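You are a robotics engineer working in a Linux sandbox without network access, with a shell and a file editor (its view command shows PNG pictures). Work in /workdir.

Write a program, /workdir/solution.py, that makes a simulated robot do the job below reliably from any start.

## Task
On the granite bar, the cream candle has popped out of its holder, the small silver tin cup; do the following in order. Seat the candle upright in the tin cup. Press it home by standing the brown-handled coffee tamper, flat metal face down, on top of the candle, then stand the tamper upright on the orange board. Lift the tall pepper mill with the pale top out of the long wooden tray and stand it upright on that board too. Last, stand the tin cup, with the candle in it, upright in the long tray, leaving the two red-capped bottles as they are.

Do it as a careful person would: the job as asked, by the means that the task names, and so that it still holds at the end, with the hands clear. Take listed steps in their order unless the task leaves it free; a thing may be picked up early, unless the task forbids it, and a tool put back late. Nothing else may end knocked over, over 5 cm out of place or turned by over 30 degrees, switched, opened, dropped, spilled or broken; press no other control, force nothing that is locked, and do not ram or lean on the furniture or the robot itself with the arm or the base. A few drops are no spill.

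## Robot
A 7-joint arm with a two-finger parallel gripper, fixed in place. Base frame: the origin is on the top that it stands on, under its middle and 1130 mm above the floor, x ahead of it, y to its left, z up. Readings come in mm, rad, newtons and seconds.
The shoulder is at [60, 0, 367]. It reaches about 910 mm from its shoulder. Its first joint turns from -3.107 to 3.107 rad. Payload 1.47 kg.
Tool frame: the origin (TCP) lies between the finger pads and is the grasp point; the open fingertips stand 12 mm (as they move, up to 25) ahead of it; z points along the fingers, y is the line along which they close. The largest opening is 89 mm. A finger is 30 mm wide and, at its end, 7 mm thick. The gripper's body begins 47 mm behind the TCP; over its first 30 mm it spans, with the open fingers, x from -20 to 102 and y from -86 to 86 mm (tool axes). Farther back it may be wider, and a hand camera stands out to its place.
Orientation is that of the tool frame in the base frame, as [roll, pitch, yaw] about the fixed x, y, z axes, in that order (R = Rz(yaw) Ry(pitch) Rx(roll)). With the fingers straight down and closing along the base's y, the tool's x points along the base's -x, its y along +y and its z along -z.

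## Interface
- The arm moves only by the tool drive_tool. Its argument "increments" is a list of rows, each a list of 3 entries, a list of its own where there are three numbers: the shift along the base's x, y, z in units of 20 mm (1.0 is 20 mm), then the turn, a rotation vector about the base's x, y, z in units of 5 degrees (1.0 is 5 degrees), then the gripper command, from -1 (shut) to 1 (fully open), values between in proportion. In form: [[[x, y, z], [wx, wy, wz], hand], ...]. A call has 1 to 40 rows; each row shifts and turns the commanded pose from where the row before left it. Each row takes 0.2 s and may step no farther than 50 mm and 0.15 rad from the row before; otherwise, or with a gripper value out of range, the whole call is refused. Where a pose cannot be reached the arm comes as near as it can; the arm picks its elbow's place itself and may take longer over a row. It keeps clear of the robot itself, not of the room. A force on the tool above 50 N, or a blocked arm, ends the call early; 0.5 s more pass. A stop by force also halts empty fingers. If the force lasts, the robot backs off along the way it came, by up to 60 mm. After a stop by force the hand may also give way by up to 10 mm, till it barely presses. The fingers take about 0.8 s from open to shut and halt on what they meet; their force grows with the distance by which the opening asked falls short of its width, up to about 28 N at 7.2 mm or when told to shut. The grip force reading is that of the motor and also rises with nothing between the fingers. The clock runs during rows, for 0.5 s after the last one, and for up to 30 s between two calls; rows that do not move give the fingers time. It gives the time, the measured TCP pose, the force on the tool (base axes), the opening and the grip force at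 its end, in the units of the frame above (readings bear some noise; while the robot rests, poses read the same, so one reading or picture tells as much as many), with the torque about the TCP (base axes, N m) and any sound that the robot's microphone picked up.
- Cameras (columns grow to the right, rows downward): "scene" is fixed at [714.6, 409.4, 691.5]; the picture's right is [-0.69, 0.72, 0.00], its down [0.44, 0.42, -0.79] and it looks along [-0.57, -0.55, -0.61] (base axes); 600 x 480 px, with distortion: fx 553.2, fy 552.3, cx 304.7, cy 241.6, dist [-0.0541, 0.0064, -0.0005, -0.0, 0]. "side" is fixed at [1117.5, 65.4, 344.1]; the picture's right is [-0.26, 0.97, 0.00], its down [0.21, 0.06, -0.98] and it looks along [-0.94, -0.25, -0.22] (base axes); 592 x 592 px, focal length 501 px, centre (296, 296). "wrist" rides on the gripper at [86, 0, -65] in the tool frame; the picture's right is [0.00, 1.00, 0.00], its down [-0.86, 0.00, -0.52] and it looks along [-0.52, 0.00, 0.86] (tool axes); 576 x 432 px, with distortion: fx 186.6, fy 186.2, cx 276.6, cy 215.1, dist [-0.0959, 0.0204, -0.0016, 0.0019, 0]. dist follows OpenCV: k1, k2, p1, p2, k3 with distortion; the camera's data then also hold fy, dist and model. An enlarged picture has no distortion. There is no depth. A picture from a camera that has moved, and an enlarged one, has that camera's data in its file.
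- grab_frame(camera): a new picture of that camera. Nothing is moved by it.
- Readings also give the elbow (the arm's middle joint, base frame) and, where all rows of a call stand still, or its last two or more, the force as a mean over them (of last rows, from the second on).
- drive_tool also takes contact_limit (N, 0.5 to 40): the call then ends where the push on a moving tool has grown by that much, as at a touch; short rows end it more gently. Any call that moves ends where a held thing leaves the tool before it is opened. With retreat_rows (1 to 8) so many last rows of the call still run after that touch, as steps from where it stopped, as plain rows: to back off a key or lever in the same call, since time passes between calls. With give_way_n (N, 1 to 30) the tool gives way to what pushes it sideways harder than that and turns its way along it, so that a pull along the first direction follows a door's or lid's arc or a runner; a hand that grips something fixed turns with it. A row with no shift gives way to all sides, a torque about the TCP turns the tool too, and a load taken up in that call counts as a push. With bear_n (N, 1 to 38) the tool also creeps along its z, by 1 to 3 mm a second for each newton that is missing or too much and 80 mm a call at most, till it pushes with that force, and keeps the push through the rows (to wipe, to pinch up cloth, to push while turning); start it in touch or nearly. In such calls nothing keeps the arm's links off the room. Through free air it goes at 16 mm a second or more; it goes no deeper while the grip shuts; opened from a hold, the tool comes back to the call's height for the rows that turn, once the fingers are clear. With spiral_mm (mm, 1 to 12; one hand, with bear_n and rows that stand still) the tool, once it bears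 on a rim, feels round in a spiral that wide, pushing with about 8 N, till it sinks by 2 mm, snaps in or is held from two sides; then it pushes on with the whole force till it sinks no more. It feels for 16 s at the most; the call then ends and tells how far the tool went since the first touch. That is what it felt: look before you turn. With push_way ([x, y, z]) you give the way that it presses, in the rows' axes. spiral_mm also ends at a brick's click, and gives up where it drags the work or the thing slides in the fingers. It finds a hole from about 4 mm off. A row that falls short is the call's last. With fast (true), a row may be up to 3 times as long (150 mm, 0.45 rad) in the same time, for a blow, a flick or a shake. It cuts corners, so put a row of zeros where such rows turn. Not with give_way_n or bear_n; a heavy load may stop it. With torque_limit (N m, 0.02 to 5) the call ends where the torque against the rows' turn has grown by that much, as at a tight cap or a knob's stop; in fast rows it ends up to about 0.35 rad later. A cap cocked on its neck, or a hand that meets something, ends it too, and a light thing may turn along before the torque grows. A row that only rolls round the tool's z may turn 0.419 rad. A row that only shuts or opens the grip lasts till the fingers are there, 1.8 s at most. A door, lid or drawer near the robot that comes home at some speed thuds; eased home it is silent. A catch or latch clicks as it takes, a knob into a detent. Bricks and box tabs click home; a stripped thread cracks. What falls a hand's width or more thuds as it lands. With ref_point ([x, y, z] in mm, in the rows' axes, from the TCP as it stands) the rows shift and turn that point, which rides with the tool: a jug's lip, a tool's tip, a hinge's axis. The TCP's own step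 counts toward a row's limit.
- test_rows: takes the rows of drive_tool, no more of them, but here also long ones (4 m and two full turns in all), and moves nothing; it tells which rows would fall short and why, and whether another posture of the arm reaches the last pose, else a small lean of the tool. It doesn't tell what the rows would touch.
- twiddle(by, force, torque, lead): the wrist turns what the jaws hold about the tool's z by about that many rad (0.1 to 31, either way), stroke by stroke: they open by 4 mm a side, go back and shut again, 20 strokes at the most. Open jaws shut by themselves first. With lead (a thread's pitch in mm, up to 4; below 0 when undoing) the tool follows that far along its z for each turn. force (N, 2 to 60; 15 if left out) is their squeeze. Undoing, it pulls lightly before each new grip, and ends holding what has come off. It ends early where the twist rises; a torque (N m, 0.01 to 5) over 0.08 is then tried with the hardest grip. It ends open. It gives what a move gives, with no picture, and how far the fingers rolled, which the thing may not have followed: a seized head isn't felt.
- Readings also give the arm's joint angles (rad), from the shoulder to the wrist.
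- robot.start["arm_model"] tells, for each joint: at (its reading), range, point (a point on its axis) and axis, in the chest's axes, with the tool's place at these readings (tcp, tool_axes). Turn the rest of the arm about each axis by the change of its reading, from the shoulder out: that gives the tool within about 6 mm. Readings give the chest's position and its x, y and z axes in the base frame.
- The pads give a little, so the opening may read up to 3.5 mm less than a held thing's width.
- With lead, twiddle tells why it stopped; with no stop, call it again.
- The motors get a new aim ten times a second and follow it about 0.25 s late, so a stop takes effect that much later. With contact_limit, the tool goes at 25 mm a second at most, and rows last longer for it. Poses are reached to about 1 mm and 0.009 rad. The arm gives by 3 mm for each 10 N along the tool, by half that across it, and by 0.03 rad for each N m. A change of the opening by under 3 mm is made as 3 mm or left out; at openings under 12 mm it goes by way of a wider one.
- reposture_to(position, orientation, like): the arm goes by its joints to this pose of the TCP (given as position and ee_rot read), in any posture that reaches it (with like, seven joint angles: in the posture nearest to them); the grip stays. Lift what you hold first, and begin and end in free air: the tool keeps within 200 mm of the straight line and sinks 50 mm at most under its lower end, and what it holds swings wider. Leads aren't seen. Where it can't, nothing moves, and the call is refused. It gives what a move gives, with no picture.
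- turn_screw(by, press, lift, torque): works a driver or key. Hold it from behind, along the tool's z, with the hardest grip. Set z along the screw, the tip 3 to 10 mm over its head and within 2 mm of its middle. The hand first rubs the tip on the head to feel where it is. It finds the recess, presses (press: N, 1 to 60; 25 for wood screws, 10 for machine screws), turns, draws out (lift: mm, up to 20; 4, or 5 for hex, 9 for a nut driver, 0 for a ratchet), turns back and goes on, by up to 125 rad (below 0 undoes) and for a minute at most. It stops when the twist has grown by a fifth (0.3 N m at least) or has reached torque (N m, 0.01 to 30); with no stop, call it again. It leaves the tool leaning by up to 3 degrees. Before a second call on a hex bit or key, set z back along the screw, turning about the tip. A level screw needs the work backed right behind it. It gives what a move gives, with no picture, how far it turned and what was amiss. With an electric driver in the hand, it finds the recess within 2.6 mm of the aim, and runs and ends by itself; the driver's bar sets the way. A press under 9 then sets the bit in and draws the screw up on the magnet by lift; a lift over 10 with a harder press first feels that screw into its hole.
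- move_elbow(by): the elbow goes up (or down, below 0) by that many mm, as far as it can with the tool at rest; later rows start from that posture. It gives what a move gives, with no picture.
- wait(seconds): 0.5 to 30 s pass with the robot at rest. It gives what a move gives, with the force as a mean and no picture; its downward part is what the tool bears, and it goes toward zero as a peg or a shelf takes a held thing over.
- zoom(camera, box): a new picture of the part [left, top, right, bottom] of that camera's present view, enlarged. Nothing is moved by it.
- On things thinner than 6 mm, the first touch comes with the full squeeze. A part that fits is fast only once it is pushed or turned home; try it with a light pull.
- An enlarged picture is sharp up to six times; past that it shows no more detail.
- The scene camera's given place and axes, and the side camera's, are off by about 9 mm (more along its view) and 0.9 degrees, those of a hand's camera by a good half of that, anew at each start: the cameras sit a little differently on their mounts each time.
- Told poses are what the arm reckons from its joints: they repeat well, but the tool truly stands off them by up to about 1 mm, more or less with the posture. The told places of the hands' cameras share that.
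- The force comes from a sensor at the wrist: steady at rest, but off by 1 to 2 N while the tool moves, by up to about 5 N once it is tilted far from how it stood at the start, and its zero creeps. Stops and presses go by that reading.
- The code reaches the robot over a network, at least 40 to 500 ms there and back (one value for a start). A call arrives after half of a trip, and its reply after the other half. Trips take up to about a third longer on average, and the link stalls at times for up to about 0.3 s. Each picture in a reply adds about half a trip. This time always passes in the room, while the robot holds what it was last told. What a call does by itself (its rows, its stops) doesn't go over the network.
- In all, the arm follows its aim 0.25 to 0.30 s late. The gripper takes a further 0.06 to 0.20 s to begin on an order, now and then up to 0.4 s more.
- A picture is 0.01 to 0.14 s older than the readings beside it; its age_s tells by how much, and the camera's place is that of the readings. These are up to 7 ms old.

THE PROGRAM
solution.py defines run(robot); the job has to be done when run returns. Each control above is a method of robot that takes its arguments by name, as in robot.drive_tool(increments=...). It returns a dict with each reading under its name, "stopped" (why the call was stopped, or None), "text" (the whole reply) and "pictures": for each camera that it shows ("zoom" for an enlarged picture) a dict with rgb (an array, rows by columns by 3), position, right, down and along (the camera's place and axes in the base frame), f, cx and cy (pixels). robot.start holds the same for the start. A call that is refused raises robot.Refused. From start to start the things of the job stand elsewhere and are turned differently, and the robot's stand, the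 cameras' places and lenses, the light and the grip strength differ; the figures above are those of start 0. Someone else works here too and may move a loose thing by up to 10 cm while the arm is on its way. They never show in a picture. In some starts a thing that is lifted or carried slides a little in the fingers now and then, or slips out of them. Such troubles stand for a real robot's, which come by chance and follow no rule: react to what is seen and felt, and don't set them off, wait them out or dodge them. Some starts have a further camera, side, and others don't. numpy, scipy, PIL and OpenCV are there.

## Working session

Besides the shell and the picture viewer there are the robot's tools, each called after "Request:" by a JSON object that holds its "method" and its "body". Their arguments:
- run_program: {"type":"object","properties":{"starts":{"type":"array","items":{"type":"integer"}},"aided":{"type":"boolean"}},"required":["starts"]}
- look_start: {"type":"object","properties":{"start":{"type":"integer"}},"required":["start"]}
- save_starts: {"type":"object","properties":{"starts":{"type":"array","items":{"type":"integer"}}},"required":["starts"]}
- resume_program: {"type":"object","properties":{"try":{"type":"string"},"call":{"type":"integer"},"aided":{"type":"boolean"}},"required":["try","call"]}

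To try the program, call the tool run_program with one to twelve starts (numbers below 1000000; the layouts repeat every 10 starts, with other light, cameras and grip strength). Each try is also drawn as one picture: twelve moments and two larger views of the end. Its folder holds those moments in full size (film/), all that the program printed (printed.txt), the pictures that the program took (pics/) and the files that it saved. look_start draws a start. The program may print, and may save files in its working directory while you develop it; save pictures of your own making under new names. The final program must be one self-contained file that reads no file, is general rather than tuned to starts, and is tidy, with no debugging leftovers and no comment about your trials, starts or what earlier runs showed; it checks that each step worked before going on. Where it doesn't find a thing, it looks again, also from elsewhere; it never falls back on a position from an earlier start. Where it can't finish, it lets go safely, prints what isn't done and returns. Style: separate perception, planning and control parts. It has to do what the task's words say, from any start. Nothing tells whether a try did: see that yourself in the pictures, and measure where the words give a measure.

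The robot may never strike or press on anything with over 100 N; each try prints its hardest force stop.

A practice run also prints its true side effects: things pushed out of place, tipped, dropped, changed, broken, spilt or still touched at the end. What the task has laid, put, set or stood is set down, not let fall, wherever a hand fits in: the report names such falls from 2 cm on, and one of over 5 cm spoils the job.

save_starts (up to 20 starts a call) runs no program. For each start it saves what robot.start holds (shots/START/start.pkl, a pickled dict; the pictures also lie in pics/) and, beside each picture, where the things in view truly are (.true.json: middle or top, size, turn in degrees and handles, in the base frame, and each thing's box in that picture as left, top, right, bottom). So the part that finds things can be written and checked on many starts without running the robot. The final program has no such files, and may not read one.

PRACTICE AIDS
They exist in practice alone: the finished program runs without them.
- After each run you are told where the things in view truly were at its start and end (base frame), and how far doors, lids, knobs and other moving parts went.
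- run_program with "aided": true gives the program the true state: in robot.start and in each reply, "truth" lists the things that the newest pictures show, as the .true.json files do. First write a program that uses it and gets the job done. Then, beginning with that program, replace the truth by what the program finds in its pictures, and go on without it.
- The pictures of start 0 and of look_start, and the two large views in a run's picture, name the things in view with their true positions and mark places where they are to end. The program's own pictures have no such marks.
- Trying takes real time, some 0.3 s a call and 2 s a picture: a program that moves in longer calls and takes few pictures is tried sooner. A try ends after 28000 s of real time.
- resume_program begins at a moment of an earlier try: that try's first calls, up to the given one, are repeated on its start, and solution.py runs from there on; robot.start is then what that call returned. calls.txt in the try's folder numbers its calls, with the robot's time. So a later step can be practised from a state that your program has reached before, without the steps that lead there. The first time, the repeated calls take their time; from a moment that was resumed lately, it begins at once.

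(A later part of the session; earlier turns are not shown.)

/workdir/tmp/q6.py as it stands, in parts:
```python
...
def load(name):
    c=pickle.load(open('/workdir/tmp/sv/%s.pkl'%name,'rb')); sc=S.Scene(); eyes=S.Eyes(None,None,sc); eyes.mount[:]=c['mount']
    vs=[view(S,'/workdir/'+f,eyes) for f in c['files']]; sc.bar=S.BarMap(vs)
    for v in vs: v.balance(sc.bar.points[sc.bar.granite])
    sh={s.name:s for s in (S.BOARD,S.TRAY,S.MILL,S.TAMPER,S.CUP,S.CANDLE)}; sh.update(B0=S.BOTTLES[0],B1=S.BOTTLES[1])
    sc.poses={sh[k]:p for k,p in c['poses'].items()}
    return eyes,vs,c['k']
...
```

Request:
{"method": "run_program", "body": {"starts": [34,35,36,37,38,39], "aided": false}}

```text
start 34: the program ran to its end; ended at 428 s after 208 calls; force stops 0; side effects: none; picture: runs/019_start34/film.png
truly, at the start (base frame, mm): candle middle [462.0, -231.0, 35.0], turned -142.0 degrees; tin cup middle [123.0, -215.0, 25.0], turned -8.0 degrees; tamper middle [439.0, 240.0, 43.0], turned 75.0 degrees; orange board middle [310.0, 10.0, 2.0], turned -61.0 degrees; pepper pot middle [271.0, -400.0, 136.0], turned 90.0 degrees; wooden tray middle [270.0, -480.0, 31.0], turned 90.0 degrees; vinegar bottle middle [271.0, -495.0, 130.0], turned -105.0 degrees; vinegar bottle middle [271.0, -575.0, 130.0], turned -143.0 degrees; straw mat middle [301.0, -468.0, 2.0], its own corners [[403.0, -703.0, 2.0], [401.0, -246.0, 2.0], [204.0, -237.0, 2.0], [206.0, -694.0, 2.0]], 100% lying open; napkin dispenser middle [290.0, -825.0, 75.0], turned 0.0 degrees
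truly, at the end (base frame, mm): candle middle [274.0, -395.0, 51.0], turned -83.0 degrees; tin cup middle [273.0, -395.0, 38.0], turned 52.0 degrees; tamper middle [374.0, 85.0, 47.0], turned 75.0 degrees; orange board middle [310.0, 10.0, 2.0], turned -61.0 degrees; pepper pot middle [274.0, -11.0, 128.0], turned 90.0 degrees; wooden tray middle [271.0, -481.0, 31.0], turned 90.0 degrees; microwave power dial middle [398.0, 321.0, 212.0], turned to 180.0 degrees (shut 0.0, open 180.0); microwave timer dial middle [398.0, 321.0, 106.0], turned to -0.0 degrees (shut 0.0, open 300.0); microwave door middle [159.0, 348.0, 154.0], turned to 0.0 degrees (shut 0.0, open 100.0); tea box middle [365.0, 500.0, 375.0], turned 10.0 degrees; rice packet middle [173.0, 490.0, 384.0], turned 0.0 degrees; dark plate middle [125.0, 490.0, 303.0], turned 90.0 degrees; salt packet middle [90.0, 490.0, 384.0], turned 0.0 degrees
truly, parts that move: microwave power dial turns from 0 (shut) to 180 (open) degrees: 180 at the start, 180 to 180 on the way, 180 at the end; microwave timer dial turns from 0 (shut) to 300 (open) degrees: -0 at the start, -0 to -0 on the way, -0 at the end; microwave door turns from 0 (shut) to 100 (open) degrees: 0 at the start, 0 to 0 on the way, 0 at the end; bottle cooler right lid slides from 0 (shut) to 470 (open) mm: 0 at the start, 0 to 0 on the way, 0 at the end; bottle cooler left lid slides from 0 (shut) to 470 (open) mm: 460 at the start, 460 to 460 on the way, 460 at the end; microwave turntable turns from 0 (shut) to 90 (open) degrees: 0 at the start, 0 to 0 on the way, 0 at the end
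The job is done.

start 35: the program ran to its end; ended at 533 s after 234 calls; force stops 0; side effects: none; picture: runs/019_start35/film.png
truly, at the start (base frame, mm): candle middle [455.0, -35.0, 35.0], turned 132.0 degrees; tin cup middle [347.0, -58.0, 25.0], turned 41.0 degrees; tamper middle [380.0, 380.0, 43.0], turned -55.0 degrees; orange board middle [282.0, 175.0, 2.0], turned 83.0 degrees; pepper pot middle [271.0, -300.0, 136.0], turned 90.0 degrees; wooden tray middle [270.0, -380.0, 31.0], turned 90.0 degrees; microwave power dial middle [398.0, 421.0, 212.0], turned to 180.0 degrees (shut 0.0, open 180.0); microwave timer dial middle [398.0, 421.0, 106.0], turned to -0.0 degrees (shut 0.0, open 300.0)
truly, at the end (base frame, mm): candle middle [272.0, -295.0, 52.0], turned 131.0 degrees; tin cup middle [272.0, -295.0, 38.0], turned 41.0 degrees; tamper middle [225.0, 218.0, 47.0], turned -25.0 degrees; orange board middle [282.0, 175.0, 2.0], turned 83.0 degrees; pepper pot middle [336.0, 169.0, 128.0], turned 88.0 degrees; wooden tray middle [270.0, -381.0, 31.0], turned 90.0 degrees; microwave power dial middle [398.0, 421.0, 212.0], turned to 180.0 degrees (shut 0.0, open 180.0); microwave timer dial middle [398.0, 421.0, 106.0], turned to -0.0 degrees (shut 0.0, open 300.0); microwave door middle [159.0, 448.0, 154.0], turned to -0.0 degrees (shut 0.0, open 100.0); tea box middle [365.0, 600.0, 375.0], turned 10.0 degrees; rice packet middle [173.0, 590.0, 384.0], turned 0.0 degrees; dark plate middle [125.0, 590.0, 303.0], turned 90.0 degrees; salt packet middle [90.0, 590.0, 384.0], turned 0.0 degrees
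truly, parts that move: microwave power dial turns from 0 (shut) to 180 (open) degrees: 180 at the start, 180 to 180 on the way, 180 at the end; microwave timer dial turns from 0 (shut) to 300 (open) degrees: -0 at the start, -0 to -0 on the way, -0 at the end; microwave door turns from 0 (shut) to 100 (open) degrees: 0 at the start, 0 to 0 on the way, -0 at the end; bottle cooler right lid slides from 0 (shut) to 470 (open) mm: 0 at the start, 0 to 0 on the way, 0 at the end; bottle cooler left lid slides from 0 (shut) to 470 (open) mm: 460 at the start, 460 to 460 on the way, 460 at the end; microwave turntable turns from 0 (shut) to 90 (open) degrees: 0 at the start, 0 to 0 on the way, 0 at the end
Setback: the tamper is not where it was
The job is done.

start 36: the program ran to its end; ended at 728 s after 307 calls; force stops 0; side effects: none; picture: runs/019_start36/film.png
truly, at the start (base frame, mm): candle middle [465.0, -220.0, 35.0], turned 107.0 degrees; tin cup middle [192.0, -146.0, 25.0], turned -100.0 degrees; tamper middle [400.0, 214.0, 43.0], turned -135.0 degrees; orange board middle [300.0, 26.0, 2.0], turned -94.0 degrees; pepper pot middle [271.0, -400.0, 136.0], turned 90.0 degrees; wooden tray middle [270.0, -480.0, 31.0], turned 90.0 degrees; microwave power dial middle [398.0, 321.0, 212.0], turned to 180.0 degrees (shut 0.0, open 180.0); microwave timer dial middle [398.0, 321.0, 106.0], turned to -0.0 degrees (shut 0.0, open 300.0)
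truly, at the end (base frame, mm): candle middle [272.0, -395.0, 52.0], turned -180.0 degrees; tin cup middle [271.0, -395.0, 38.0], turned -27.0 degrees; tamper middle [401.0, 63.0, 47.0], turned 0.0 degrees; orange board middle [300.0, 26.0, 2.0], turned -94.0 degrees; pepper pot middle [290.0, 28.0, 128.0], turned 87.0 degrees; wooden tray middle [270.0, -482.0, 31.0], turned 90.0 degrees; microwave power dial middle [398.0, 321.0, 212.0], turned to 180.0 degrees (shut 0.0, open 180.0); microwave timer dial middle [398.0, 321.0, 106.0], turned to -0.0 degrees (shut 0.0, open 300.0); microwave door middle [159.0, 348.0, 154.0], turned to 0.0 degrees (shut 0.0, open 100.0); rice packet middle [173.0, 490.0, 384.0], turned 0.0 degrees; dark plate middle [125.0, 490.0, 303.0], turned 90.0 degrees; salt packet middle [90.0, 490.0, 384.0], turned 0.0 degrees
truly, parts that move: microwave power dial turns from 0 (shut) to 180 (open) degrees: 180 at the start, 180 to 180 on the way, 180 at the end; microwave timer dial turns from 0 (shut) to 300 (open) degrees: -0 at the start, -0 to -0 on the way, -0 at the end; microwave door turns from 0 (shut) to 100 (open) degrees: 0 at the start, 0 to 0 on the way, 0 at the end; bottle cooler right lid slides from 0 (shut) to 470 (open) mm: 0 at the start, 0 to 0 on the way, 0 at the end; bottle cooler left lid slides from 0 (shut) to 470 (open) mm: 460 at the start, 460 to 460 on the way, 460 at the end; microwave turntable turns from 0 (shut) to 90 (open) degrees: 0 at the start, 0 to 0 on the way, 0 at the end
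Setback: the tamper is not where it was
Setback: the tamper slid in the fingers
Setback: the tamper slid in the fingers
The job is done.

start 37: the program ran to its end; ended at 574 s after 266 calls; force stops 0; side effects: none; picture: runs/019_start37/film.png
truly, at the start (base frame, mm): candle middle [450.0, -80.0, 35.0], turned 90.0 degrees; tin cup middle [461.0, -187.0, 25.0], turned -41.0 degrees; tamper middle [401.0, 313.0, 43.0], turned 59.0 degrees; orange board middle [371.0, 89.0, 2.0], turned -92.0 degrees; pepper pot middle [271.0, -300.0, 136.0], turned 90.0 degrees; wooden tray middle [270.0, -380.0, 31.0], turned 90.0 degrees; microwave power dial middle [398.0, 421.0, 212.0], turned to 180.0 degrees (shut 0.0, open 180.0); microwave timer dial middle [398.0, 421.0, 106.0], turned to -0.0 degrees (shut 0.0, open 300.0); microwave door middle [159.0, 448.0, 154.0], turned to 0.0 degrees (shut 0.0, open 100.0)
truly, at the end (base frame, mm): candle middle [271.0, -294.0, 51.0], turned -8.0 degrees; tin cup middle [271.0, -294.0, 38.0], turned -86.0 degrees; tamper middle [445.0, 125.0, 47.0], turned 58.0 degrees; orange board middle [371.0, 89.0, 2.0], turned -92.0 degrees; pepper pot middle [333.0, 90.0, 128.0], turned 87.0 degrees; wooden tray middle [271.0, -382.0, 31.0], turned 90.0 degrees; microwave power dial middle [398.0, 421.0, 212.0], turned to 180.0 degrees (shut 0.0, open 180.0); microwave door middle [159.0, 448.0, 154.0], turned to 0.0 degrees (shut 0.0, open 100.0); microwave timer dial middle [398.0, 421.0, 106.0], turned to -0.0 degrees (shut 0.0, open 300.0); rice packet middle [173.0, 590.0, 384.0], turned 0.0 degrees; dark plate middle [125.0, 590.0, 303.0], turned 90.0 degrees; salt packet middle [90.0, 590.0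, 384.0], turned 0.0 degrees
truly, parts that move: microwave power dial turns from 0 (shut) to 180 (open) degrees: 180 at the start, 180 to 180 on the way, 180 at the end; microwave timer dial turns from 0 (shut) to 300 (open) degrees: -0 at the start, -0 to -0 on the way, -0 at the end; microwave door turns from 0 (shut) to 100 (open) degrees: 0 at the start, 0 to 0 on the way, 0 at the end; bottle cooler right lid slides from 0 (shut) to 470 (open) mm: 0 at the start, 0 to 0 on the way, 0 at the end; bottle cooler left lid slides from 0 (shut) to 470 (open) mm: 460 at the start, 460 to 460 on the way, 460 at the end; microwave turntable turns from 0 (shut) to 90 (open) degrees: 0 at the start, 0 to 0 on the way, 0 at the end
Setback: the candle slid in the fingers
Setback: the candle slid in the fingers
The job is done.

start 38: the program ran to its end; ended at 577 s after 269 calls; force stops 0; side effects: none; picture: runs/019_start38/film.png
truly, at the start (base frame, mm): candle middle [436.0, -45.0, 35.0], turned 154.0 degrees; tin cup middle [302.0, -95.0, 25.0], turned -176.0 degrees; tamper middle [390.0, 316.0, 43.0], turned 131.0 degrees; orange board middle [340.0, 90.0, 2.0], turned 90.0 degrees; pepper pot middle [271.0, -300.0, 136.0], turned 90.0 degrees; wooden tray middle [270.0, -380.0, 31.0], turned 90.0 degrees; microwave power dial middle [398.0, 421.0, 212.0], turned to 180.0 degrees (shut 0.0, open 180.0); microwave timer dial middle [398.0, 421.0, 106.0], turned to -0.0 degrees (shut 0.0, open 300.0)
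truly, at the end (base frame, mm): candle middle [272.0, -296.0, 52.0], turned 150.0 degrees; tin cup middle [271.0, -296.0, 38.0], turned -158.0 degrees; tamper middle [430.0, 125.0, 47.0], turned 156.0 degrees; orange board middle [340.0, 90.0, 2.0], turned 90.0 degrees; pepper pot middle [268.0, 107.0, 128.0], turned 87.0 degrees; wooden tray middle [270.0, -381.0, 31.0], turned 90.0 degrees; microwave power dial middle [398.0, 421.0, 212.0], turned to 180.0 degrees (shut 0.0, open 180.0); microwave door middle [159.0, 448.0, 154.0], turned to 0.0 degrees (shut 0.0, open 100.0); microwave timer dial middle [398.0, 421.0, 106.0], turned to -0.0 degrees (shut 0.0, open 300.0); rice packet middle [173.0, 590.0, 384.0], turned 0.0 degrees; dark plate middle [125.0, 590.0, 303.0], turned 90.0 degrees; salt packet middle [90.0, 590.0, 384.0], turned 0.0 degrees
truly, parts that move: microwave power dial turns from 0 (shut) to 180 (open) degrees: 180 at the start, 180 to 180 on the way, 180 at the end; microwave timer dial turns from 0 (shut) to 300 (open) degrees: -0 at the start, -0 to -0 on the way, -0 at the end; microwave door turns from 0 (shut) to 100 (open) degrees: 0 at the start, 0 to 0 on the way, 0 at the end; bottle cooler right lid slides from 0 (shut) to 470 (open) mm: 0 at the start, 0 to 0 on the way, 0 at the end; bottle cooler left lid slides from 0 (shut) to 470 (open) mm: 460 at the start, 460 to 460 on the way, 460 at the end; microwave turntable turns from 0 (shut) to 90 (open) degrees: 0 at the start, 0 to 0 on the way, 0 at the end
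Setback: the fingers did not shut on the candle
Setback: stopped in row 5: the held thing left the tool
The job is done.

start 39: the program ran to its end; ended at 605 s after 259 calls; force stops 0; side effects: none; picture: runs/019_start39/film.png
truly, at the start (base frame, mm): candle middle [417.0, -36.0, 35.0], turned -32.0 degrees; tin cup middle [273.0, -3.0, 25.0], turned -9.0 degrees; tamper middle [400.0, 431.0, 43.0], turned 30.0 degrees; orange board middle [284.0, 197.0, 2.0], turned 111.0 degrees; pepper pot middle [271.0, -250.0, 136.0], turned 90.0 degrees; wooden tray middle [270.0, -330.0, 31.0], turned 90.0 degrees; vinegar bottle middle [271.0, -345.0, 130.0], turned -105.0 degrees; vinegar bottle middle [271.0, -425.0, 130.0], turned -143.0 degrees; straw mat middle [301.0, -318.0, 2.0], its own corners [[403.0, -553.0, 2.0], [401.0, -96.0, 2.0], [204.0, -87.0, 2.0], [206.0, -544.0, 2.0]], 100% lying open
truly, at the end (base frame, mm): candle middle [270.0, -244.0, 52.0], turned -18.0 degrees; tin cup middle [270.0, -244.0, 38.0], turned 5.0 degrees; tamper middle [359.0, 262.0, 47.0], turned 62.0 degrees; orange board middle [284.0, 197.0, 2.0], turned 111.0 degrees; pepper pot middle [263.0, 191.0, 128.0], turned 89.0 degrees; wooden tray middle [270.0, -331.0, 31.0], turned 90.0 degrees; microwave power dial middle [399.0, 470.0, 212.0], turned to 180.0 degrees (shut 0.0, open 180.0); microwave timer dial middle [399.0, 470.0, 106.0], turned to -0.0 degrees (shut 0.0, open 300.0); microwave door middle [159.0, 498.0, 154.0], turned to -0.0 degrees (shut 0.0, open 100.0); tea box middle [365.0, 650.0, 375.0], turned 10.0 degrees; rice packet middle [173.0, 640.0, 384.0], turned 0.0 degrees; dark plate middle [125.0, 640.0, 303.0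], turned 90.0 degrees; salt packet middle [90.0, 640.0, 384.0], turned 0.0 degrees
truly, parts that move: microwave power dial turns from 0 (shut) to 180 (open) degrees: 180 at the start, 180 to 180 on the way, 180 at the end; microwave timer dial turns from 0 (shut) to 300 (open) degrees: -0 at the start, -0 to -0 on the way, -0 at the end; microwave door turns from 0 (shut) to 100 (open) degrees: 0 at the start, 0 to 0 on the way, -0 at the end; bottle cooler right lid slides from 0 (shut) to 470 (open) mm: 0 at the start, 0 to 0 on the way, 0 at the end; bottle cooler left lid slides from 0 (shut) to 470 (open) mm: 460 at the start, 460 to 460 on the way, 460 at the end; microwave turntable turns from 0 (shut) to 90 (open) degrees: 0 at the start, 0 to 0 on the way, 0 at the end
Setback: the tamper is not where it was
Setback: the hand met something
The job is done.
```

```bash
cd /workdir && cat > tmp/q12.py <<'EOF'
import sys,glob,json,os,cv2,numpy as np
run,a,b=sys.argv[1],int(sys.argv[2]),int(sys.argv[3])
fs=sorted(glob.glob(f'runs/{run}/pics/*_wrist.png')); im=[]
T=np.column_stack([[0,1,0],[-0.856,0,-0.517],[-0.517,0,0.856]]); o=[]
for k,f in enumerate(fs):
    p=json.load(open(f[:-4]+'.json')); R=np.column_stack([p['right'],p['down'],p['along']])@T.T; t=np.round(np.array(p['position'])-R@[86,0,-65]).astype(int)
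    o.append('%d:%d,%d,%d'%(k,*t))
    if a<=k<b:
        i=cv2.resize(cv2.imread(f),(384,288)); cv2.putText(i,o[-1],(4,280),0,0.6,(0,0,255),2); im.append(i)
print(' '.join(o))
if im:
    im+=[im[0]*0]*(-len(im)%4); cv2.imwrite('tmp/m_%s.png'%run,np.vstack([np.hstack(im[i:i+4]) for i in range(0,len(im),4)]))
EOF
python3 tmp/q12.py 019_start39 0 0; python3 tmp/q12.py 019_start38 0 0; python3 tmp/q12.py 019_start35 0 0
```

```text
0:495,-199,294 1:302,-289,350 2:301,-88,350 3:301,112,349 4:302,281,350 5:301,-489,349 6:284,198,171 7:281,198,171 8:272,1,221 9:470,-35,350 10:444,-35,145 11:418,-35,73 12:418,-34,89 13:342,-15,89 14:342,-15,144 15:276,-2,144 16:305,-3,169 17:274,-2,219 18:426,342,349 19:413,389,125 20:301,281,349 21:301,111,349 22:301,-89,349 23:301,-289,350 24:301,-489,349 25:275,-4,219 26:348,296,350 27:348,360,108 28:300,282,350 29:301,111,350 30:301,-89,350 31:301,-289,351 32:301,-488,350 33:275,-3,220 34:374,330,350 35:362,377,125 36:350,425,67 37:354,410,83 38:331,332,83 39:312,230,83 40:288,89,83 41:289,89,104 42:286,72,104 43:285,71,176 44:274,0,176 45:290,-54,203 46:275,0,142 47:275,0,163 48:290,72,163 49:290,73,90 50:296,90,90 51:297,89,84 52:350,229,84 53:357,265,84 54:396,226,137 55:274,-2,220 56:273,-249,372 57:272,-249,297 58:271,-249,222 59:271,-249,289 60:369,-227,289 61:369,-227,225 62:397,-152,226 63:391,-33,226 64:334,81,226 65:264,194,226 66:264,193,299 67:322,10,349 68:297,4,113 69:273,-3,44 70:273,-3,59 71:277,-119,60 72:277,-119,93 73:276,-136,98 74:276,-137,125 75:270,-243,124 76:295,-226,136 77:301,-489,350 78:301,-288,350 79:301,-88,350 80:301,111,350 81:302,282,350
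0:453,92,335 1:301,-290,349 2:301,-89,348 3:301,111,349 4:301,261,349 5:300,-489,349 6:342,90,169 7:339,91,169 8:301,-93,220 9:463,-51,349 10:451,-47,146 11:300,262,349 12:301,111,349 13:301,-89,349 14:301,-289,351 15:301,-489,349 16:305,-92,220 17:384,-59,350 18:374,-50,147 19:364,-40,72 20:364,-40,87 21:359,-46,88 22:360,-46,95 23:358,-49,96 24:300,262,350 25:301,111,350 26:301,-89,350 27:301,-289,350 28:301,-489,349 29:302,-93,220 30:381,-33,349 31:370,-41,147 32:358,-46,73 33:358,-46,87 34:353,-53,88 35:353,-53,144 36:304,-95,144 37:319,-91,178 38:305,-96,220 39:411,299,349 40:401,308,140 41:391,318,66 42:390,318,81 43:392,258,82 44:379,137,82 45:335,-10,84 46:335,-10,101 47:331,-20,102 48:332,-19,128 49:328,-27,128 50:328,-28,177 51:303,-96,185 52:322,-101,226 53:306,-96,140 54:306,-96,161 55:342,-32,161 56:341,-31,112 57:346,-23,112 58:346,-24,84 59:414,102,82 60:430,127,82 61:444,123,154 62:304,-96,219 63:273,-301,372 64:273,-301,297 65:272,-300,222 66:273,-300,289 67:370,-279,289 68:370,-279,225 69:410,-208,225 70:419,-68,225 71:359,26,225 72:271,105,226 73:271,105,301 74:328,-90,350 75:315,-93,117 76:303,-95,43 77:302,-95,58 78:280,-169,64 79:280,-169,96 80:279,-178,96 81:279,-178,124 82:271,-294,123 83:286,-286,139 84:301,-489,349 85:301,-289,350 86:301,-89,350 87:301,111,350 88:301,262,350
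0:475,129,301 1:301,-289,350 2:301,-88,350 3:300,112,350 4:301,221,350 5:301,-489,350 6:282,175,170 7:279,174,170 8:346,-55,150 9:456,-35,350 10:456,-34,149 11:456,-34,74 12:457,-34,91 13:417,-43,92 14:417,-43,147 15:348,-57,147 16:348,-58,175 17:349,-57,149 18:405,290,349 19:392,337,124 20:301,221,349 21:302,111,349 22:301,-89,349 23:301,-289,350 24:301,-489,350 25:350,-60,151 26:330,240,351 27:329,306,109 28:326,372,72 29:331,351,89 30:376,292,87 31:399,181,87 32:377,44,88 33:377,44,98 34:374,35,99 35:374,35,110 36:368,17,110 37:369,17,184 38:346,-54,184 39:367,-124,187 40:347,-53,145 41:346,-53,166 42:357,20,167 43:357,20,99 44:358,36,99 45:359,36,88 46:293,139,88 47:221,223,87 48:261,160,119 49:348,-56,151 50:273,-299,373 51:273,-299,297 52:272,-299,223 53:272,-299,291 54:371,-281,291 55:372,-281,227 56:415,-172,227 57:457,-27,227 58:400,73,225 59:336,170,225 60:336,170,298 61:371,-45,350 62:358,-51,117 63:347,-57,44 64:348,-57,61 65:282,-172,64 66:282,-173,96 67:281,-181,97 68:282,-181,125 69:271,-294,124 70:284,-286,140 71:300,-488,349 72:300,-288,350 73:301,-89,350 74:301,111,350 75:301,221,350
```

View /workdir/runs/019_start39/film.png

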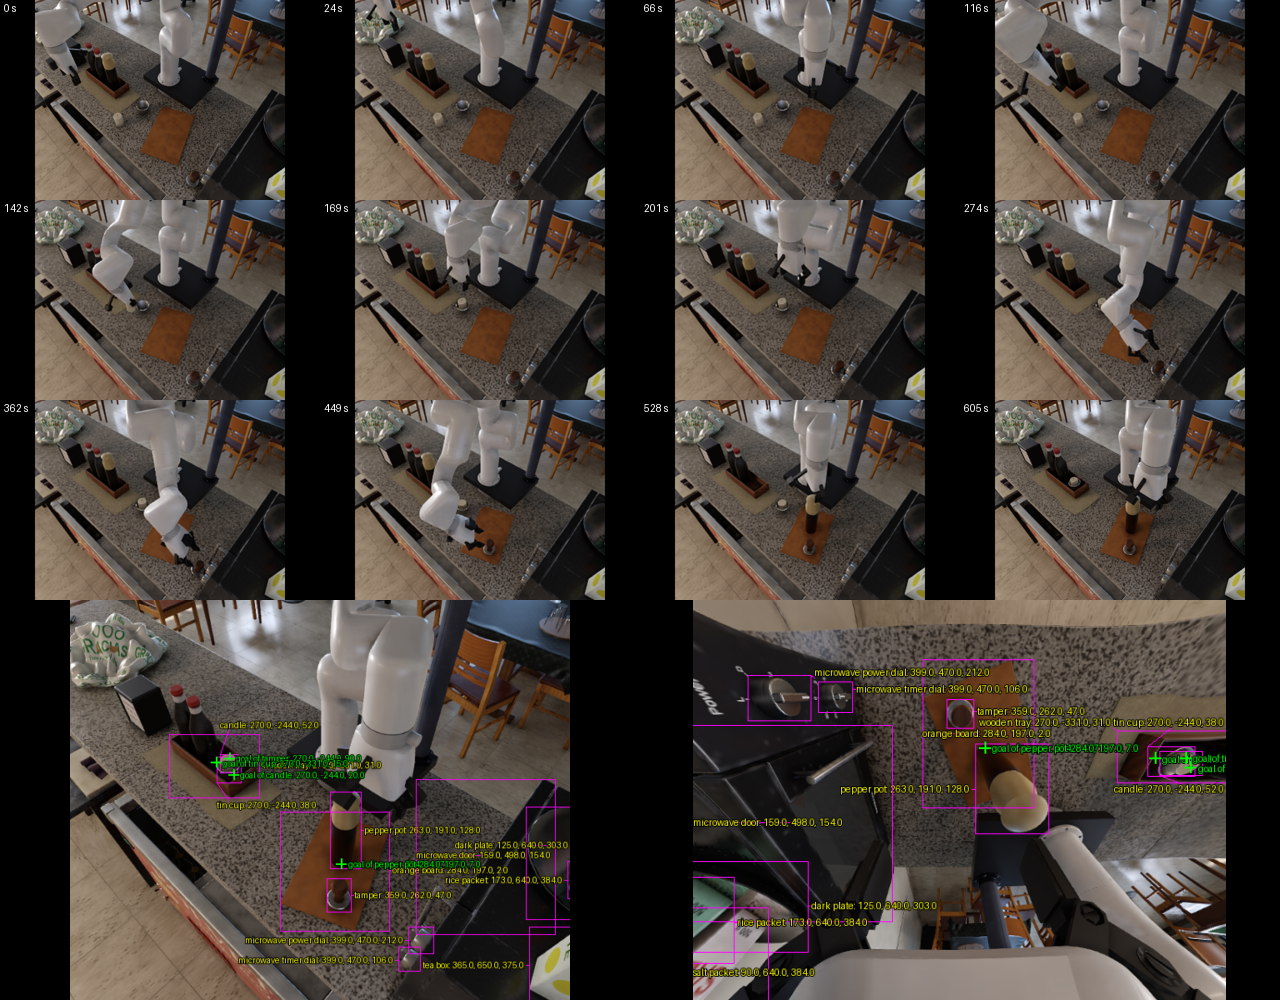

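```bash
cd /workdir && python3 - <<'EOF'
import glob,cv2,numpy as np
a=sorted(glob.glob('runs/019_start39/pics/*_wrist.png')); b=sorted(glob.glob('runs/019_start35/pics/*_wrist.png'))
f=sorted(glob.glob('runs/019_start39/film/*')); print([x.split('/')[-1] for x in f])
r=lambda p:cv2.imread(p)
c=lambda p:cv2.resize(r(p)[240:480,260:580],(576,432),interpolation=cv2.INTER_CUBIC)
cv2.imwrite('tmp/m.png',np.vstack([np.hstack([r(a[27]),r(a[36]),r(b[28])]),np.hstack([c(f[7]),c(f[8]),c(f[11])])]))
EOF
grep -n "" runs/019_start39/calls.txt | sed -n 84,100p | cut -d: -f2 | tr '\n' ';'
```

```text
['00_0s.png', '01_24s.png', '02_66s.png', '03_116s.png', '04_142s.png', '05_169s.png', '06_201s.png', '07_274s.png', '08_362s.png', '09_449s.png', '10_528s.png', '11_605s.png']
84 250.9 s grab_frame;85 251.1 s zoom;86 253.4 s drive_tool;87 253.9 s test_rows;88 259.1 s drive_tool;89 260.5 s drive_tool;90 260.6 s grab_frame;91 262.6 s move_elbow;92 274.5 s drive_tool;93 274.8 s grab_frame;94 275.0 s zoom;95 279.2 s drive_tool;96 282.8 s drive_tool;97 284.1 s drive_tool;98 289.4 s drive_tool;99 289.5 s grab_frame;100 290.9 s move_elbow;
```

View /workdir/tmp/m.png

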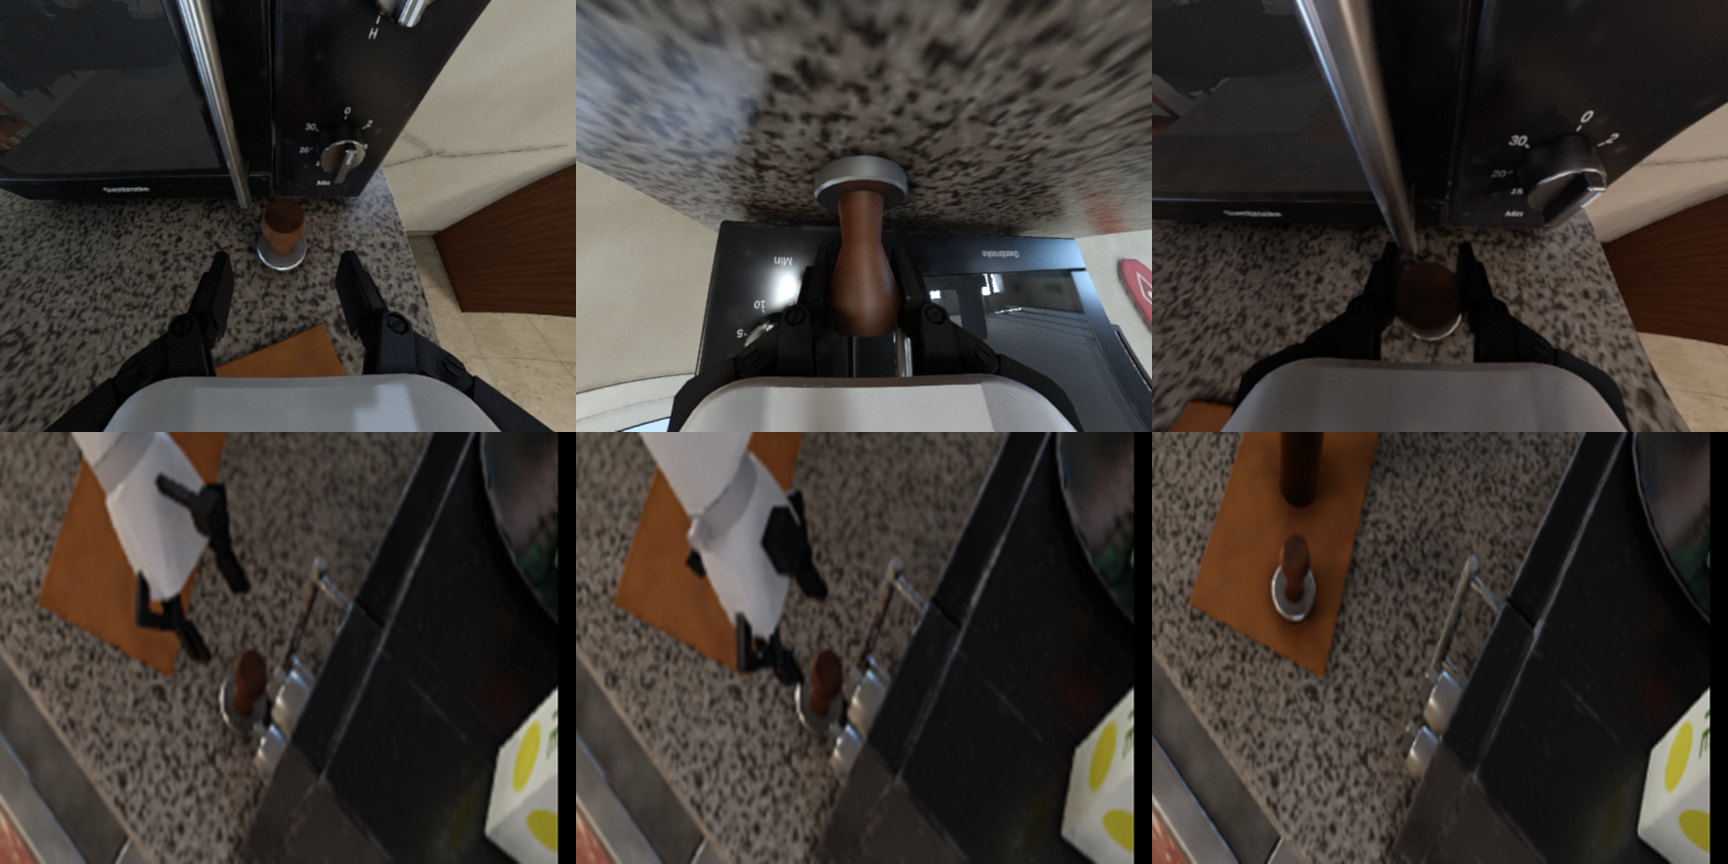

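Request:
{"method": "run_program", "body": {"starts": [40,41,42,43,44,45,46,47], "aided": false}}

```text
start 40: the program ran to its end; ended at 455 s after 203 calls; force stops 0; side effects: none; picture: runs/020_start40/film.png
truly, at the start (base frame, mm): candle middle [435.0, -144.0, 35.0], turned -54.0 degrees; tin cup middle [219.0, -171.0, 25.0], turned -12.0 degrees; tamper middle [371.0, 135.0, 43.0], turned 56.0 degrees; orange board middle [340.0, -10.0, 2.0], turned 90.0 degrees; pepper pot middle [271.0, -400.0, 136.0], turned 90.0 degrees; wooden tray middle [270.0, -480.0, 31.0], turned 90.0 degrees; vinegar bottle middle [271.0, -495.0, 130.0], turned -105.0 degrees; straw mat middle [301.0, -468.0, 2.0], its own corners [[403.0, -703.0, 2.0], [401.0, -246.0, 2.0], [204.0, -237.0, 2.0], [206.0, -694.0, 2.0]], 100% lying open; vinegar bottle middle [271.0, -575.0, 130.0], turned -143.0 degrees
truly, at the end (base frame, mm): candle middle [271.0, -395.0, 52.0], turned -24.0 degrees; tin cup middle [271.0, -395.0, 38.0], turned 19.0 degrees; tamper middle [431.0, 26.0, 47.0], turned 56.0 degrees; orange board middle [340.0, -10.0, 2.0], turned 90.0 degrees; pepper pot middle [320.0, -11.0, 128.0], turned 90.0 degrees; wooden tray middle [270.0, -481.0, 31.0], turned 90.0 degrees; microwave power dial middle [399.0, 320.0, 212.0], turned to 180.0 degrees (shut 0.0, open 180.0); microwave timer dial middle [399.0, 320.0, 106.0], turned to -0.0 degrees (shut 0.0, open 300.0); microwave door middle [159.0, 348.0, 154.0], turned to 0.0 degrees (shut 0.0, open 100.0); rice packet middle [173.0, 490.0, 384.0], turned 0.0 degrees; dark plate middle [125.0, 490.0, 303.0], turned 90.0 degrees; salt packet middle [90.0, 490.0, 384.0], turned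 0.0 degrees
truly, parts that move: microwave power dial turns from 0 (shut) to 180 (open) degrees: 180 at the start, 180 to 180 on the way, 180 at the end; microwave timer dial turns from 0 (shut) to 300 (open) degrees: -0 at the start, -0 to -0 on the way, -0 at the end; microwave door turns from 0 (shut) to 100 (open) degrees: 0 at the start, 0 to 0 on the way, 0 at the end; bottle cooler right lid slides from 0 (shut) to 470 (open) mm: 0 at the start, 0 to 0 on the way, 0 at the end; bottle cooler left lid slides from 0 (shut) to 470 (open) mm: 460 at the start, 460 to 460 on the way, 460 at the end; microwave turntable turns from 0 (shut) to 90 (open) degrees: 0 at the start, 0 to 0 on the way, 0 at the end
The job is done.

start 41: the program ran to its end; ended at 452 s after 274 calls; force stops 0; side effects: none; picture: runs/020_start41/film.png
truly, at the start (base frame, mm): candle middle [466.0, -248.0, 35.0], turned 126.0 degrees; tin cup middle [118.0, -263.0, 25.0], turned 137.0 degrees; tamper middle [418.0, 211.0, 43.0], turned 102.0 degrees; orange board middle [294.0, 11.0, 2.0], turned -71.0 degrees; pepper pot middle [271.0, -400.0, 136.0], turned 90.0 degrees; wooden tray middle [270.0, -480.0, 31.0], turned 90.0 degrees; vinegar bottle middle [271.0, -495.0, 130.0], turned -105.0 degrees; vinegar bottle middle [271.0, -575.0, 130.0], turned -143.0 degrees; straw mat middle [301.0, -468.0, 2.0], its own corners [[403.0, -703.0, 2.0], [401.0, -246.0, 2.0], [204.0, -237.0, 2.0], [206.0, -694.0, 2.0]], 100% lying open; napkin dispenser middle [290.0, -825.0, 75.0], turned 0.0 degrees
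truly, at the end (base frame, mm): candle middle [118.0, -264.0, 39.0], turned 127.0 degrees; tin cup middle [118.0, -264.0, 25.0], turned 137.0 degrees; tamper middle [369.0, 77.0, 47.0], turned 104.0 degrees; orange board middle [294.0, 11.0, 2.0], turned -71.0 degrees; pepper pot middle [271.0, -45.0, 128.0], turned 126.0 degrees; wooden tray middle [270.0, -480.0, 31.0], turned 90.0 degrees; microwave power dial middle [398.0, 321.0, 212.0], turned to 180.0 degrees (shut 0.0, open 180.0); microwave timer dial middle [398.0, 321.0, 106.0], turned to -0.0 degrees (shut 0.0, open 300.0); microwave door middle [159.0, 348.0, 154.0], turned to 0.0 degrees (shut 0.0, open 100.0)
truly, parts that move: microwave power dial turns from 0 (shut) to 180 (open) degrees: 180 at the start, 180 to 180 on the way, 180 at the end; microwave timer dial turns from 0 (shut) to 300 (open) degrees: -0 at the start, -0 to -0 on the way, -0 at the end; microwave door turns from 0 (shut) to 100 (open) degrees: 0 at the start, 0 to 0 on the way, 0 at the end; bottle cooler left lid slides from 0 (shut) to 470 (open) mm: 460 at the start, 460 to 460 on the way, 460 at the end; bottle cooler right lid slides from 0 (shut) to 470 (open) mm: 0 at the start, 0 to 0 on the way, 0 at the end; microwave turntable turns from 0 (shut) to 90 (open) degrees: 0 at the start, 0 to 0 on the way, 0 at the end
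Setback: the arm fell short of its aim
Setback: the arm fell short of its aim
Setback: the arm fell short of its aim
Setback: the arm fell short of its aim
Setback: the arm fell short of its aim
Setback: the arm fell short of its aim
Setback: the arm fell short of its aim
Setback: the arm fell short of its aim
Setback: the arm fell short of its aim
Setback: the arm fell short of its aim
Setback: the arm fell short of its aim
Setback: the arm fell short of its aim
Setback: the arm fell short of its aim
Setback: the arm fell short of its aim
Setback: the arm fell short of its aim
Not done: stand the pepper mill on the board; stand the cup with the candle in the tray

start 42: the program ran to its end; ended at 597 s after 300 calls; force stops 0; side effects: none; picture: runs/020_start42/film.png
truly, at the start (base frame, mm): candle middle [442.0, -283.0, 35.0], turned -21.0 degrees; tin cup middle [108.0, -209.0, 25.0], turned 178.0 degrees; tamper middle [377.0, 188.0, 43.0], turned -125.0 degrees; orange board middle [340.0, -10.0, 2.0], turned 90.0 degrees; pepper pot middle [271.0, -400.0, 136.0], turned 90.0 degrees; wooden tray middle [270.0, -480.0, 31.0], turned 90.0 degrees; vinegar bottle middle [271.0, -495.0, 130.0], turned -105.0 degrees; straw mat middle [301.0, -468.0, 2.0], its own corners [[403.0, -703.0, 2.0], [401.0, -246.0, 2.0], [204.0, -237.0, 2.0], [206.0, -694.0, 2.0]], 100% lying open; vinegar bottle middle [271.0, -575.0, 130.0], turned -143.0 degrees
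truly, at the end (base frame, mm): candle middle [272.0, -395.0, 52.0], turned 169.0 degrees; tin cup middle [272.0, -395.0, 38.0], turned -87.0 degrees; tamper middle [430.0, 24.0, 47.0], turned -122.0 degrees; orange board middle [340.0, -10.0, 2.0], turned 90.0 degrees; pepper pot middle [314.0, -10.0, 128.0], turned 90.0 degrees; wooden tray middle [270.0, -481.0, 31.0], turned 90.0 degrees; microwave power dial middle [399.0, 320.0, 212.0], turned to 180.0 degrees (shut 0.0, open 180.0); microwave timer dial middle [399.0, 320.0, 106.0], turned to -0.0 degrees (shut 0.0, open 300.0); microwave door middle [159.0, 348.0, 154.0], turned to 0.0 degrees (shut 0.0, open 100.0); tea box middle [365.0, 500.0, 375.0], turned 10.0 degrees; rice packet middle [173.0, 490.0, 384.0], turned 0.0 degrees; dark plate middle [125.0, 490.0, 303.0], turned 90.0 degrees; salt packet middle [90.0, 490.0, 384.0], turned 0.0 degrees
truly, parts that move: microwave power dial turns from 0 (shut) to 180 (open) degrees: 180 at the start, 180 to 180 on the way, 180 at the end; microwave timer dial turns from 0 (shut) to 300 (open) degrees: -0 at the start, -0 to -0 on the way, -0 at the end; microwave door turns from 0 (shut) to 100 (open) degrees: 0 at the start, 0 to 0 on the way, 0 at the end; bottle cooler left lid slides from 0 (shut) to 470 (open) mm: 460 at the start, 460 to 460 on the way, 460 at the end; bottle cooler right lid slides from 0 (shut) to 470 (open) mm: 0 at the start, 0 to 0 on the way, 0 at the end; microwave turntable turns from 0 (shut) to 90 (open) degrees: 0 at the start, 0 to 0 on the way, 0 at the end
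Setback: the candle slid in the fingers
Setback: the candle slid in the fingers
The job is done.

start 43: the program ran to its end; ended at 421 s after 212 calls; force stops 0; side effects: none; picture: runs/020_start43/film.png
truly, at the start (base frame, mm): candle middle [391.0, -143.0, 35.0], turned -54.0 degrees; tin cup middle [132.0, -199.0, 25.0], turned 60.0 degrees; tamper middle [371.0, 182.0, 43.0], turned 143.0 degrees; orange board middle [340.0, -10.0, 2.0], turned 90.0 degrees; pepper pot middle [274.0, -374.0, 136.0], turned -93.0 degrees; wooden tray middle [270.0, -480.0, 31.0], turned 90.0 degrees; vinegar bottle middle [270.0, -495.0, 130.0], turned -105.0 degrees; straw mat middle [301.0, -468.0, 2.0], its own corners [[403.0, -703.0, 2.0], [401.0, -246.0, 2.0], [204.0, -237.0, 2.0], [206.0, -694.0, 2.0]], 100% lying open; vinegar bottle middle [270.0, -575.0, 130.0], turned -143.0 degrees
truly, at the end (base frame, mm): candle middle [271.0, -393.0, 52.0], turned 22.0 degrees; tin cup middle [271.0, -393.0, 38.0], turned 136.0 degrees; tamper middle [430.0, 26.0, 47.0], turned 143.0 degrees; orange board middle [340.0, -10.0, 2.0], turned 90.0 degrees; pepper pot middle [317.0, -10.0, 128.0], turned -93.0 degrees; wooden tray middle [271.0, -482.0, 31.0], turned 90.0 degrees; microwave power dial middle [399.0, 320.0, 212.0], turned to 180.0 degrees (shut 0.0, open 180.0); microwave timer dial middle [399.0, 320.0, 106.0], turned to -0.0 degrees (shut 0.0, open 300.0); microwave door middle [159.0, 348.0, 154.0], turned to 0.0 degrees (shut 0.0, open 100.0); rice packet middle [173.0, 490.0, 384.0], turned 0.0 degrees; dark plate middle [125.0, 490.0, 303.0], turned 90.0 degrees; salt packet middle [90.0, 490.0, 384.0], turned 0.0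 degrees
truly, parts that move: microwave power dial turns from 0 (shut) to 180 (open) degrees: 180 at the start, 180 to 180 on the way, 180 at the end; microwave timer dial turns from 0 (shut) to 300 (open) degrees: -0 at the start, -0 to -0 on the way, -0 at the end; microwave door turns from 0 (shut) to 100 (open) degrees: 0 at the start, 0 to 0 on the way, 0 at the end; bottle cooler right lid slides from 0 (shut) to 470 (open) mm: 0 at the start, 0 to 0 on the way, 0 at the end; bottle cooler left lid slides from 0 (shut) to 470 (open) mm: 460 at the start, 460 to 460 on the way, 460 at the end; microwave turntable turns from 0 (shut) to 90 (open) degrees: 0 at the start, 0 to 0 on the way, 0 at the end
The job is done.

start 44: the program ran to its end; ended at 472 s after 240 calls; force stops 0; side effects: none; picture: runs/020_start44/film.png
truly, at the start (base frame, mm): candle middle [462.0, -231.0, 35.0], turned -142.0 degrees; tin cup middle [123.0, -215.0, 25.0], turned -8.0 degrees; tamper middle [439.0, 240.0, 43.0], turned 75.0 degrees; orange board middle [310.0, 10.0, 2.0], turned -61.0 degrees; pepper pot middle [271.0, -400.0, 136.0], turned 90.0 degrees; wooden tray middle [270.0, -480.0, 31.0], turned 90.0 degrees; microwave power dial middle [398.0, 321.0, 212.0], turned to 180.0 degrees (shut 0.0, open 180.0); microwave timer dial middle [398.0, 321.0, 106.0], turned to -0.0 degrees (shut 0.0, open 300.0)
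truly, at the end (base frame, mm): candle middle [271.0, -395.0, 52.0], turned -82.0 degrees; tin cup middle [271.0, -395.0, 38.0], turned 52.0 degrees; tamper middle [375.0, 85.0, 47.0], turned 105.0 degrees; orange board middle [310.0, 10.0, 2.0], turned -61.0 degrees; pepper pot middle [275.0, -10.0, 128.0], turned 89.0 degrees; wooden tray middle [270.0, -481.0, 31.0], turned 90.0 degrees; microwave power dial middle [398.0, 321.0, 212.0], turned to 180.0 degrees (shut 0.0, open 180.0); microwave timer dial middle [398.0, 321.0, 106.0], turned to -0.0 degrees (shut 0.0, open 300.0); microwave door middle [159.0, 348.0, 154.0], turned to 0.0 degrees (shut 0.0, open 100.0); tea box middle [365.0, 500.0, 375.0], turned 10.0 degrees; rice packet middle [173.0, 490.0, 384.0], turned 0.0 degrees; dark plate middle [125.0, 490.0, 303.0], turned 90.0 degrees; salt packet middle [90.0, 490.0, 384.0], turned 0.0 degrees
truly, parts that move: microwave power dial turns from 0 (shut) to 180 (open) degrees: 180 at the start, 180 to 180 on the way, 180 at the end; microwave timer dial turns from 0 (shut) to 300 (open) degrees: -0 at the start, -0 to -0 on the way, -0 at the end; microwave door turns from 0 (shut) to 100 (open) degrees: 0 at the start, 0 to 0 on the way, 0 at the end; bottle cooler right lid slides from 0 (shut) to 470 (open) mm: 0 at the start, 0 to 0 on the way, 0 at the end; bottle cooler left lid slides from 0 (shut) to 470 (open) mm: 460 at the start, 460 to 460 on the way, 460 at the end; microwave turntable turns from 0 (shut) to 90 (open) degrees: 0 at the start, 0 to 0 on the way, 0 at the end
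Setback: the tamper slid in the fingers
The job is done.

start 45: the program ran to its end; ended at 522 s after 201 calls; force stops 0; side effects: none; picture: runs/020_start45/film.png
truly, at the start (base frame, mm): candle middle [455.0, -35.0, 35.0], turned 132.0 degrees; tin cup middle [347.0, -58.0, 25.0], turned 41.0 degrees; tamper middle [380.0, 380.0, 43.0], turned -55.0 degrees; orange board middle [282.0, 175.0, 2.0], turned 83.0 degrees; pepper pot middle [271.0, -300.0, 136.0], turned 90.0 degrees; wooden tray middle [270.0, -380.0, 31.0], turned 90.0 degrees; microwave power dial middle [398.0, 421.0, 212.0], turned to 180.0 degrees (shut 0.0, open 180.0)
truly, at the end (base frame, mm): candle middle [273.0, -295.0, 52.0], turned 132.0 degrees; tin cup middle [273.0, -295.0, 38.0], turned 41.0 degrees; tamper middle [226.0, 220.0, 47.0], turned -5.0 degrees; orange board middle [282.0, 175.0, 2.0], turned 83.0 degrees; pepper pot middle [336.0, 170.0, 128.0], turned 90.0 degrees; wooden tray middle [271.0, -381.0, 31.0], turned 90.0 degrees; microwave power dial middle [398.0, 421.0, 212.0], turned to 180.0 degrees (shut 0.0, open 180.0); microwave timer dial middle [398.0, 421.0, 106.0], turned to -0.0 degrees (shut 0.0, open 300.0); microwave door middle [159.0, 448.0, 154.0], turned to 0.0 degrees (shut 0.0, open 100.0); rice packet middle [173.0, 590.0, 384.0], turned 0.0 degrees; dark plate middle [125.0, 590.0, 303.0], turned 90.0 degrees; salt packet middle [90.0, 590.0, 384.0], turned 0.0 degrees
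truly, parts that move: microwave power dial turns from 0 (shut) to 180 (open) degrees: 180 at the start, 180 to 180 on the way, 180 at the end; microwave timer dial turns from 0 (shut) to 300 (open) degrees: -0 at the start, -0 to -0 on the way, -0 at the end; microwave door turns from 0 (shut) to 100 (open) degrees: 0 at the start, 0 to 0 on the way, 0 at the end; bottle cooler right lid slides from 0 (shut) to 470 (open) mm: 0 at the start, 0 to 0 on the way, 0 at the end; bottle cooler left lid slides from 0 (shut) to 470 (open) mm: 460 at the start, 460 to 460 on the way, 460 at the end; microwave turntable turns from 0 (shut) to 90 (open) degrees: 0 at the start, 0 to 0 on the way, 0 at the end
The job is done.

start 46: the program ran to its end; ended at 401 s after 207 calls; force stops 0; side effects: none; picture: runs/020_start46/film.png
truly, at the start (base frame, mm): candle middle [465.0, -220.0, 35.0], turned 107.0 degrees; tin cup middle [192.0, -146.0, 25.0], turned -100.0 degrees; tamper middle [400.0, 214.0, 43.0], turned -135.0 degrees; orange board middle [300.0, 26.0, 2.0], turned -94.0 degrees; pepper pot middle [271.0, -400.0, 136.0], turned 90.0 degrees; wooden tray middle [270.0, -480.0, 31.0], turned 90.0 degrees; vinegar bottle middle [271.0, -495.0, 130.0], turned -105.0 degrees; vinegar bottle middle [271.0, -575.0, 130.0], turned -143.0 degrees; straw mat middle [301.0, -468.0, 2.0], its own corners [[403.0, -703.0, 2.0], [401.0, -246.0, 2.0], [204.0, -237.0, 2.0], [206.0, -694.0, 2.0]], 100% lying open
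truly, at the end (base frame, mm): candle middle [274.0, -395.0, 52.0], turned -177.0 degrees; tin cup middle [273.0, -395.0, 38.0], turned -25.0 degrees; tamper middle [395.0, 56.0, 47.0], turned -135.0 degrees; orange board middle [300.0, 26.0, 2.0], turned -94.0 degrees; pepper pot middle [281.0, 31.0, 128.0], turned 105.0 degrees; wooden tray middle [270.0, -483.0, 31.0], turned 90.0 degrees; microwave power dial middle [398.0, 321.0, 212.0], turned to 180.0 degrees (shut 0.0, open 180.0); microwave timer dial middle [398.0, 321.0, 106.0], turned to -0.0 degrees (shut 0.0, open 300.0); microwave door middle [159.0, 348.0, 154.0], turned to 0.0 degrees (shut 0.0, open 100.0); rice packet middle [173.0, 490.0, 384.0], turned 0.0 degrees; dark plate middle [125.0, 490.0, 303.0], turned 90.0 degrees; salt packet middle [90.0, 490.0, 384.0], turned 0.0 degrees
truly, parts that move: microwave power dial turns from 0 (shut) to 180 (open) degrees: 180 at the start, 180 to 180 on the way, 180 at the end; microwave timer dial turns from 0 (shut) to 300 (open) degrees: -0 at the start, -0 to -0 on the way, -0 at the end; microwave door turns from 0 (shut) to 100 (open) degrees: 0 at the start, 0 to 0 on the way, 0 at the end; bottle cooler right lid slides from 0 (shut) to 470 (open) mm: 0 at the start, 0 to 0 on the way, 0 at the end; bottle cooler left lid slides from 0 (shut) to 470 (open) mm: 460 at the start, 460 to 460 on the way, 460 at the end; microwave turntable turns from 0 (shut) to 90 (open) degrees: 0 at the start, 0 to 0 on the way, 0 at the end
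The job is done.

start 47: the program ran to its end; ended at 423 s after 182 calls; force stops 0; side effects: none; picture: runs/020_start47/film.png
truly, at the start (base frame, mm): candle middle [450.0, -80.0, 35.0], turned 90.0 degrees; tin cup middle [461.0, -187.0, 25.0], turned -41.0 degrees; tamper middle [401.0, 313.0, 43.0], turned 59.0 degrees; orange board middle [371.0, 89.0, 2.0], turned -92.0 degrees; pepper pot middle [271.0, -300.0, 136.0], turned 90.0 degrees; wooden tray middle [270.0, -380.0, 31.0], turned 90.0 degrees; vinegar bottle middle [271.0, -395.0, 130.0], turned -105.0 degrees; vinegar bottle middle [271.0, -475.0, 130.0], turned -143.0 degrees; straw mat middle [301.0, -368.0, 2.0], its own corners [[403.0, -603.0, 2.0], [401.0, -146.0, 2.0], [204.0, -137.0, 2.0], [206.0, -594.0, 2.0]], 100% lying open
truly, at the end (base frame, mm): candle middle [271.0, -293.0, 51.0], turned 89.0 degrees; tin cup middle [271.0, -293.0, 38.0], turned -41.0 degrees; tamper middle [460.0, 124.0, 47.0], turned 56.0 degrees; orange board middle [371.0, 89.0, 2.0], turned -92.0 degrees; pepper pot middle [345.0, 89.0, 128.0], turned 90.0 degrees; wooden tray middle [270.0, -381.0, 31.0], turned 90.0 degrees; microwave power dial middle [398.0, 421.0, 212.0], turned to 180.0 degrees (shut 0.0, open 180.0); microwave timer dial middle [398.0, 421.0, 106.0], turned to -0.0 degrees (shut 0.0, open 300.0); microwave door middle [159.0, 448.0, 154.0], turned to 0.0 degrees (shut 0.0, open 100.0); tea box middle [365.0, 600.0, 375.0], turned 10.0 degrees; rice packet middle [173.0, 590.0, 384.0], turned 0.0 degrees; dark plate middle [125.0, 590.0, 303.0], turned 90.0 degrees; salt packet middle [90.0, 590.0, 384.0], turned 0.0 degrees
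truly, parts that move: microwave power dial turns from 0 (shut) to 180 (open) degrees: 180 at the start, 180 to 180 on the way, 180 at the end; microwave timer dial turns from 0 (shut) to 300 (open) degrees: -0 at the start, -0 to -0 on the way, -0 at the end; microwave door turns from 0 (shut) to 100 (open) degrees: 0 at the start, 0 to 0 on the way, 0 at the end; bottle cooler right lid slides from 0 (shut) to 470 (open) mm: 0 at the start, 0 to 0 on the way, 0 at the end; bottle cooler left lid slides from 0 (shut) to 470 (open) mm: 460 at the start, 460 to 460 on the way, 460 at the end; microwave turntable turns from 0 (shut) to 90 (open) degrees: 0 at the start, 0 to 0 on the way, 0 at the end
The job is done.
```

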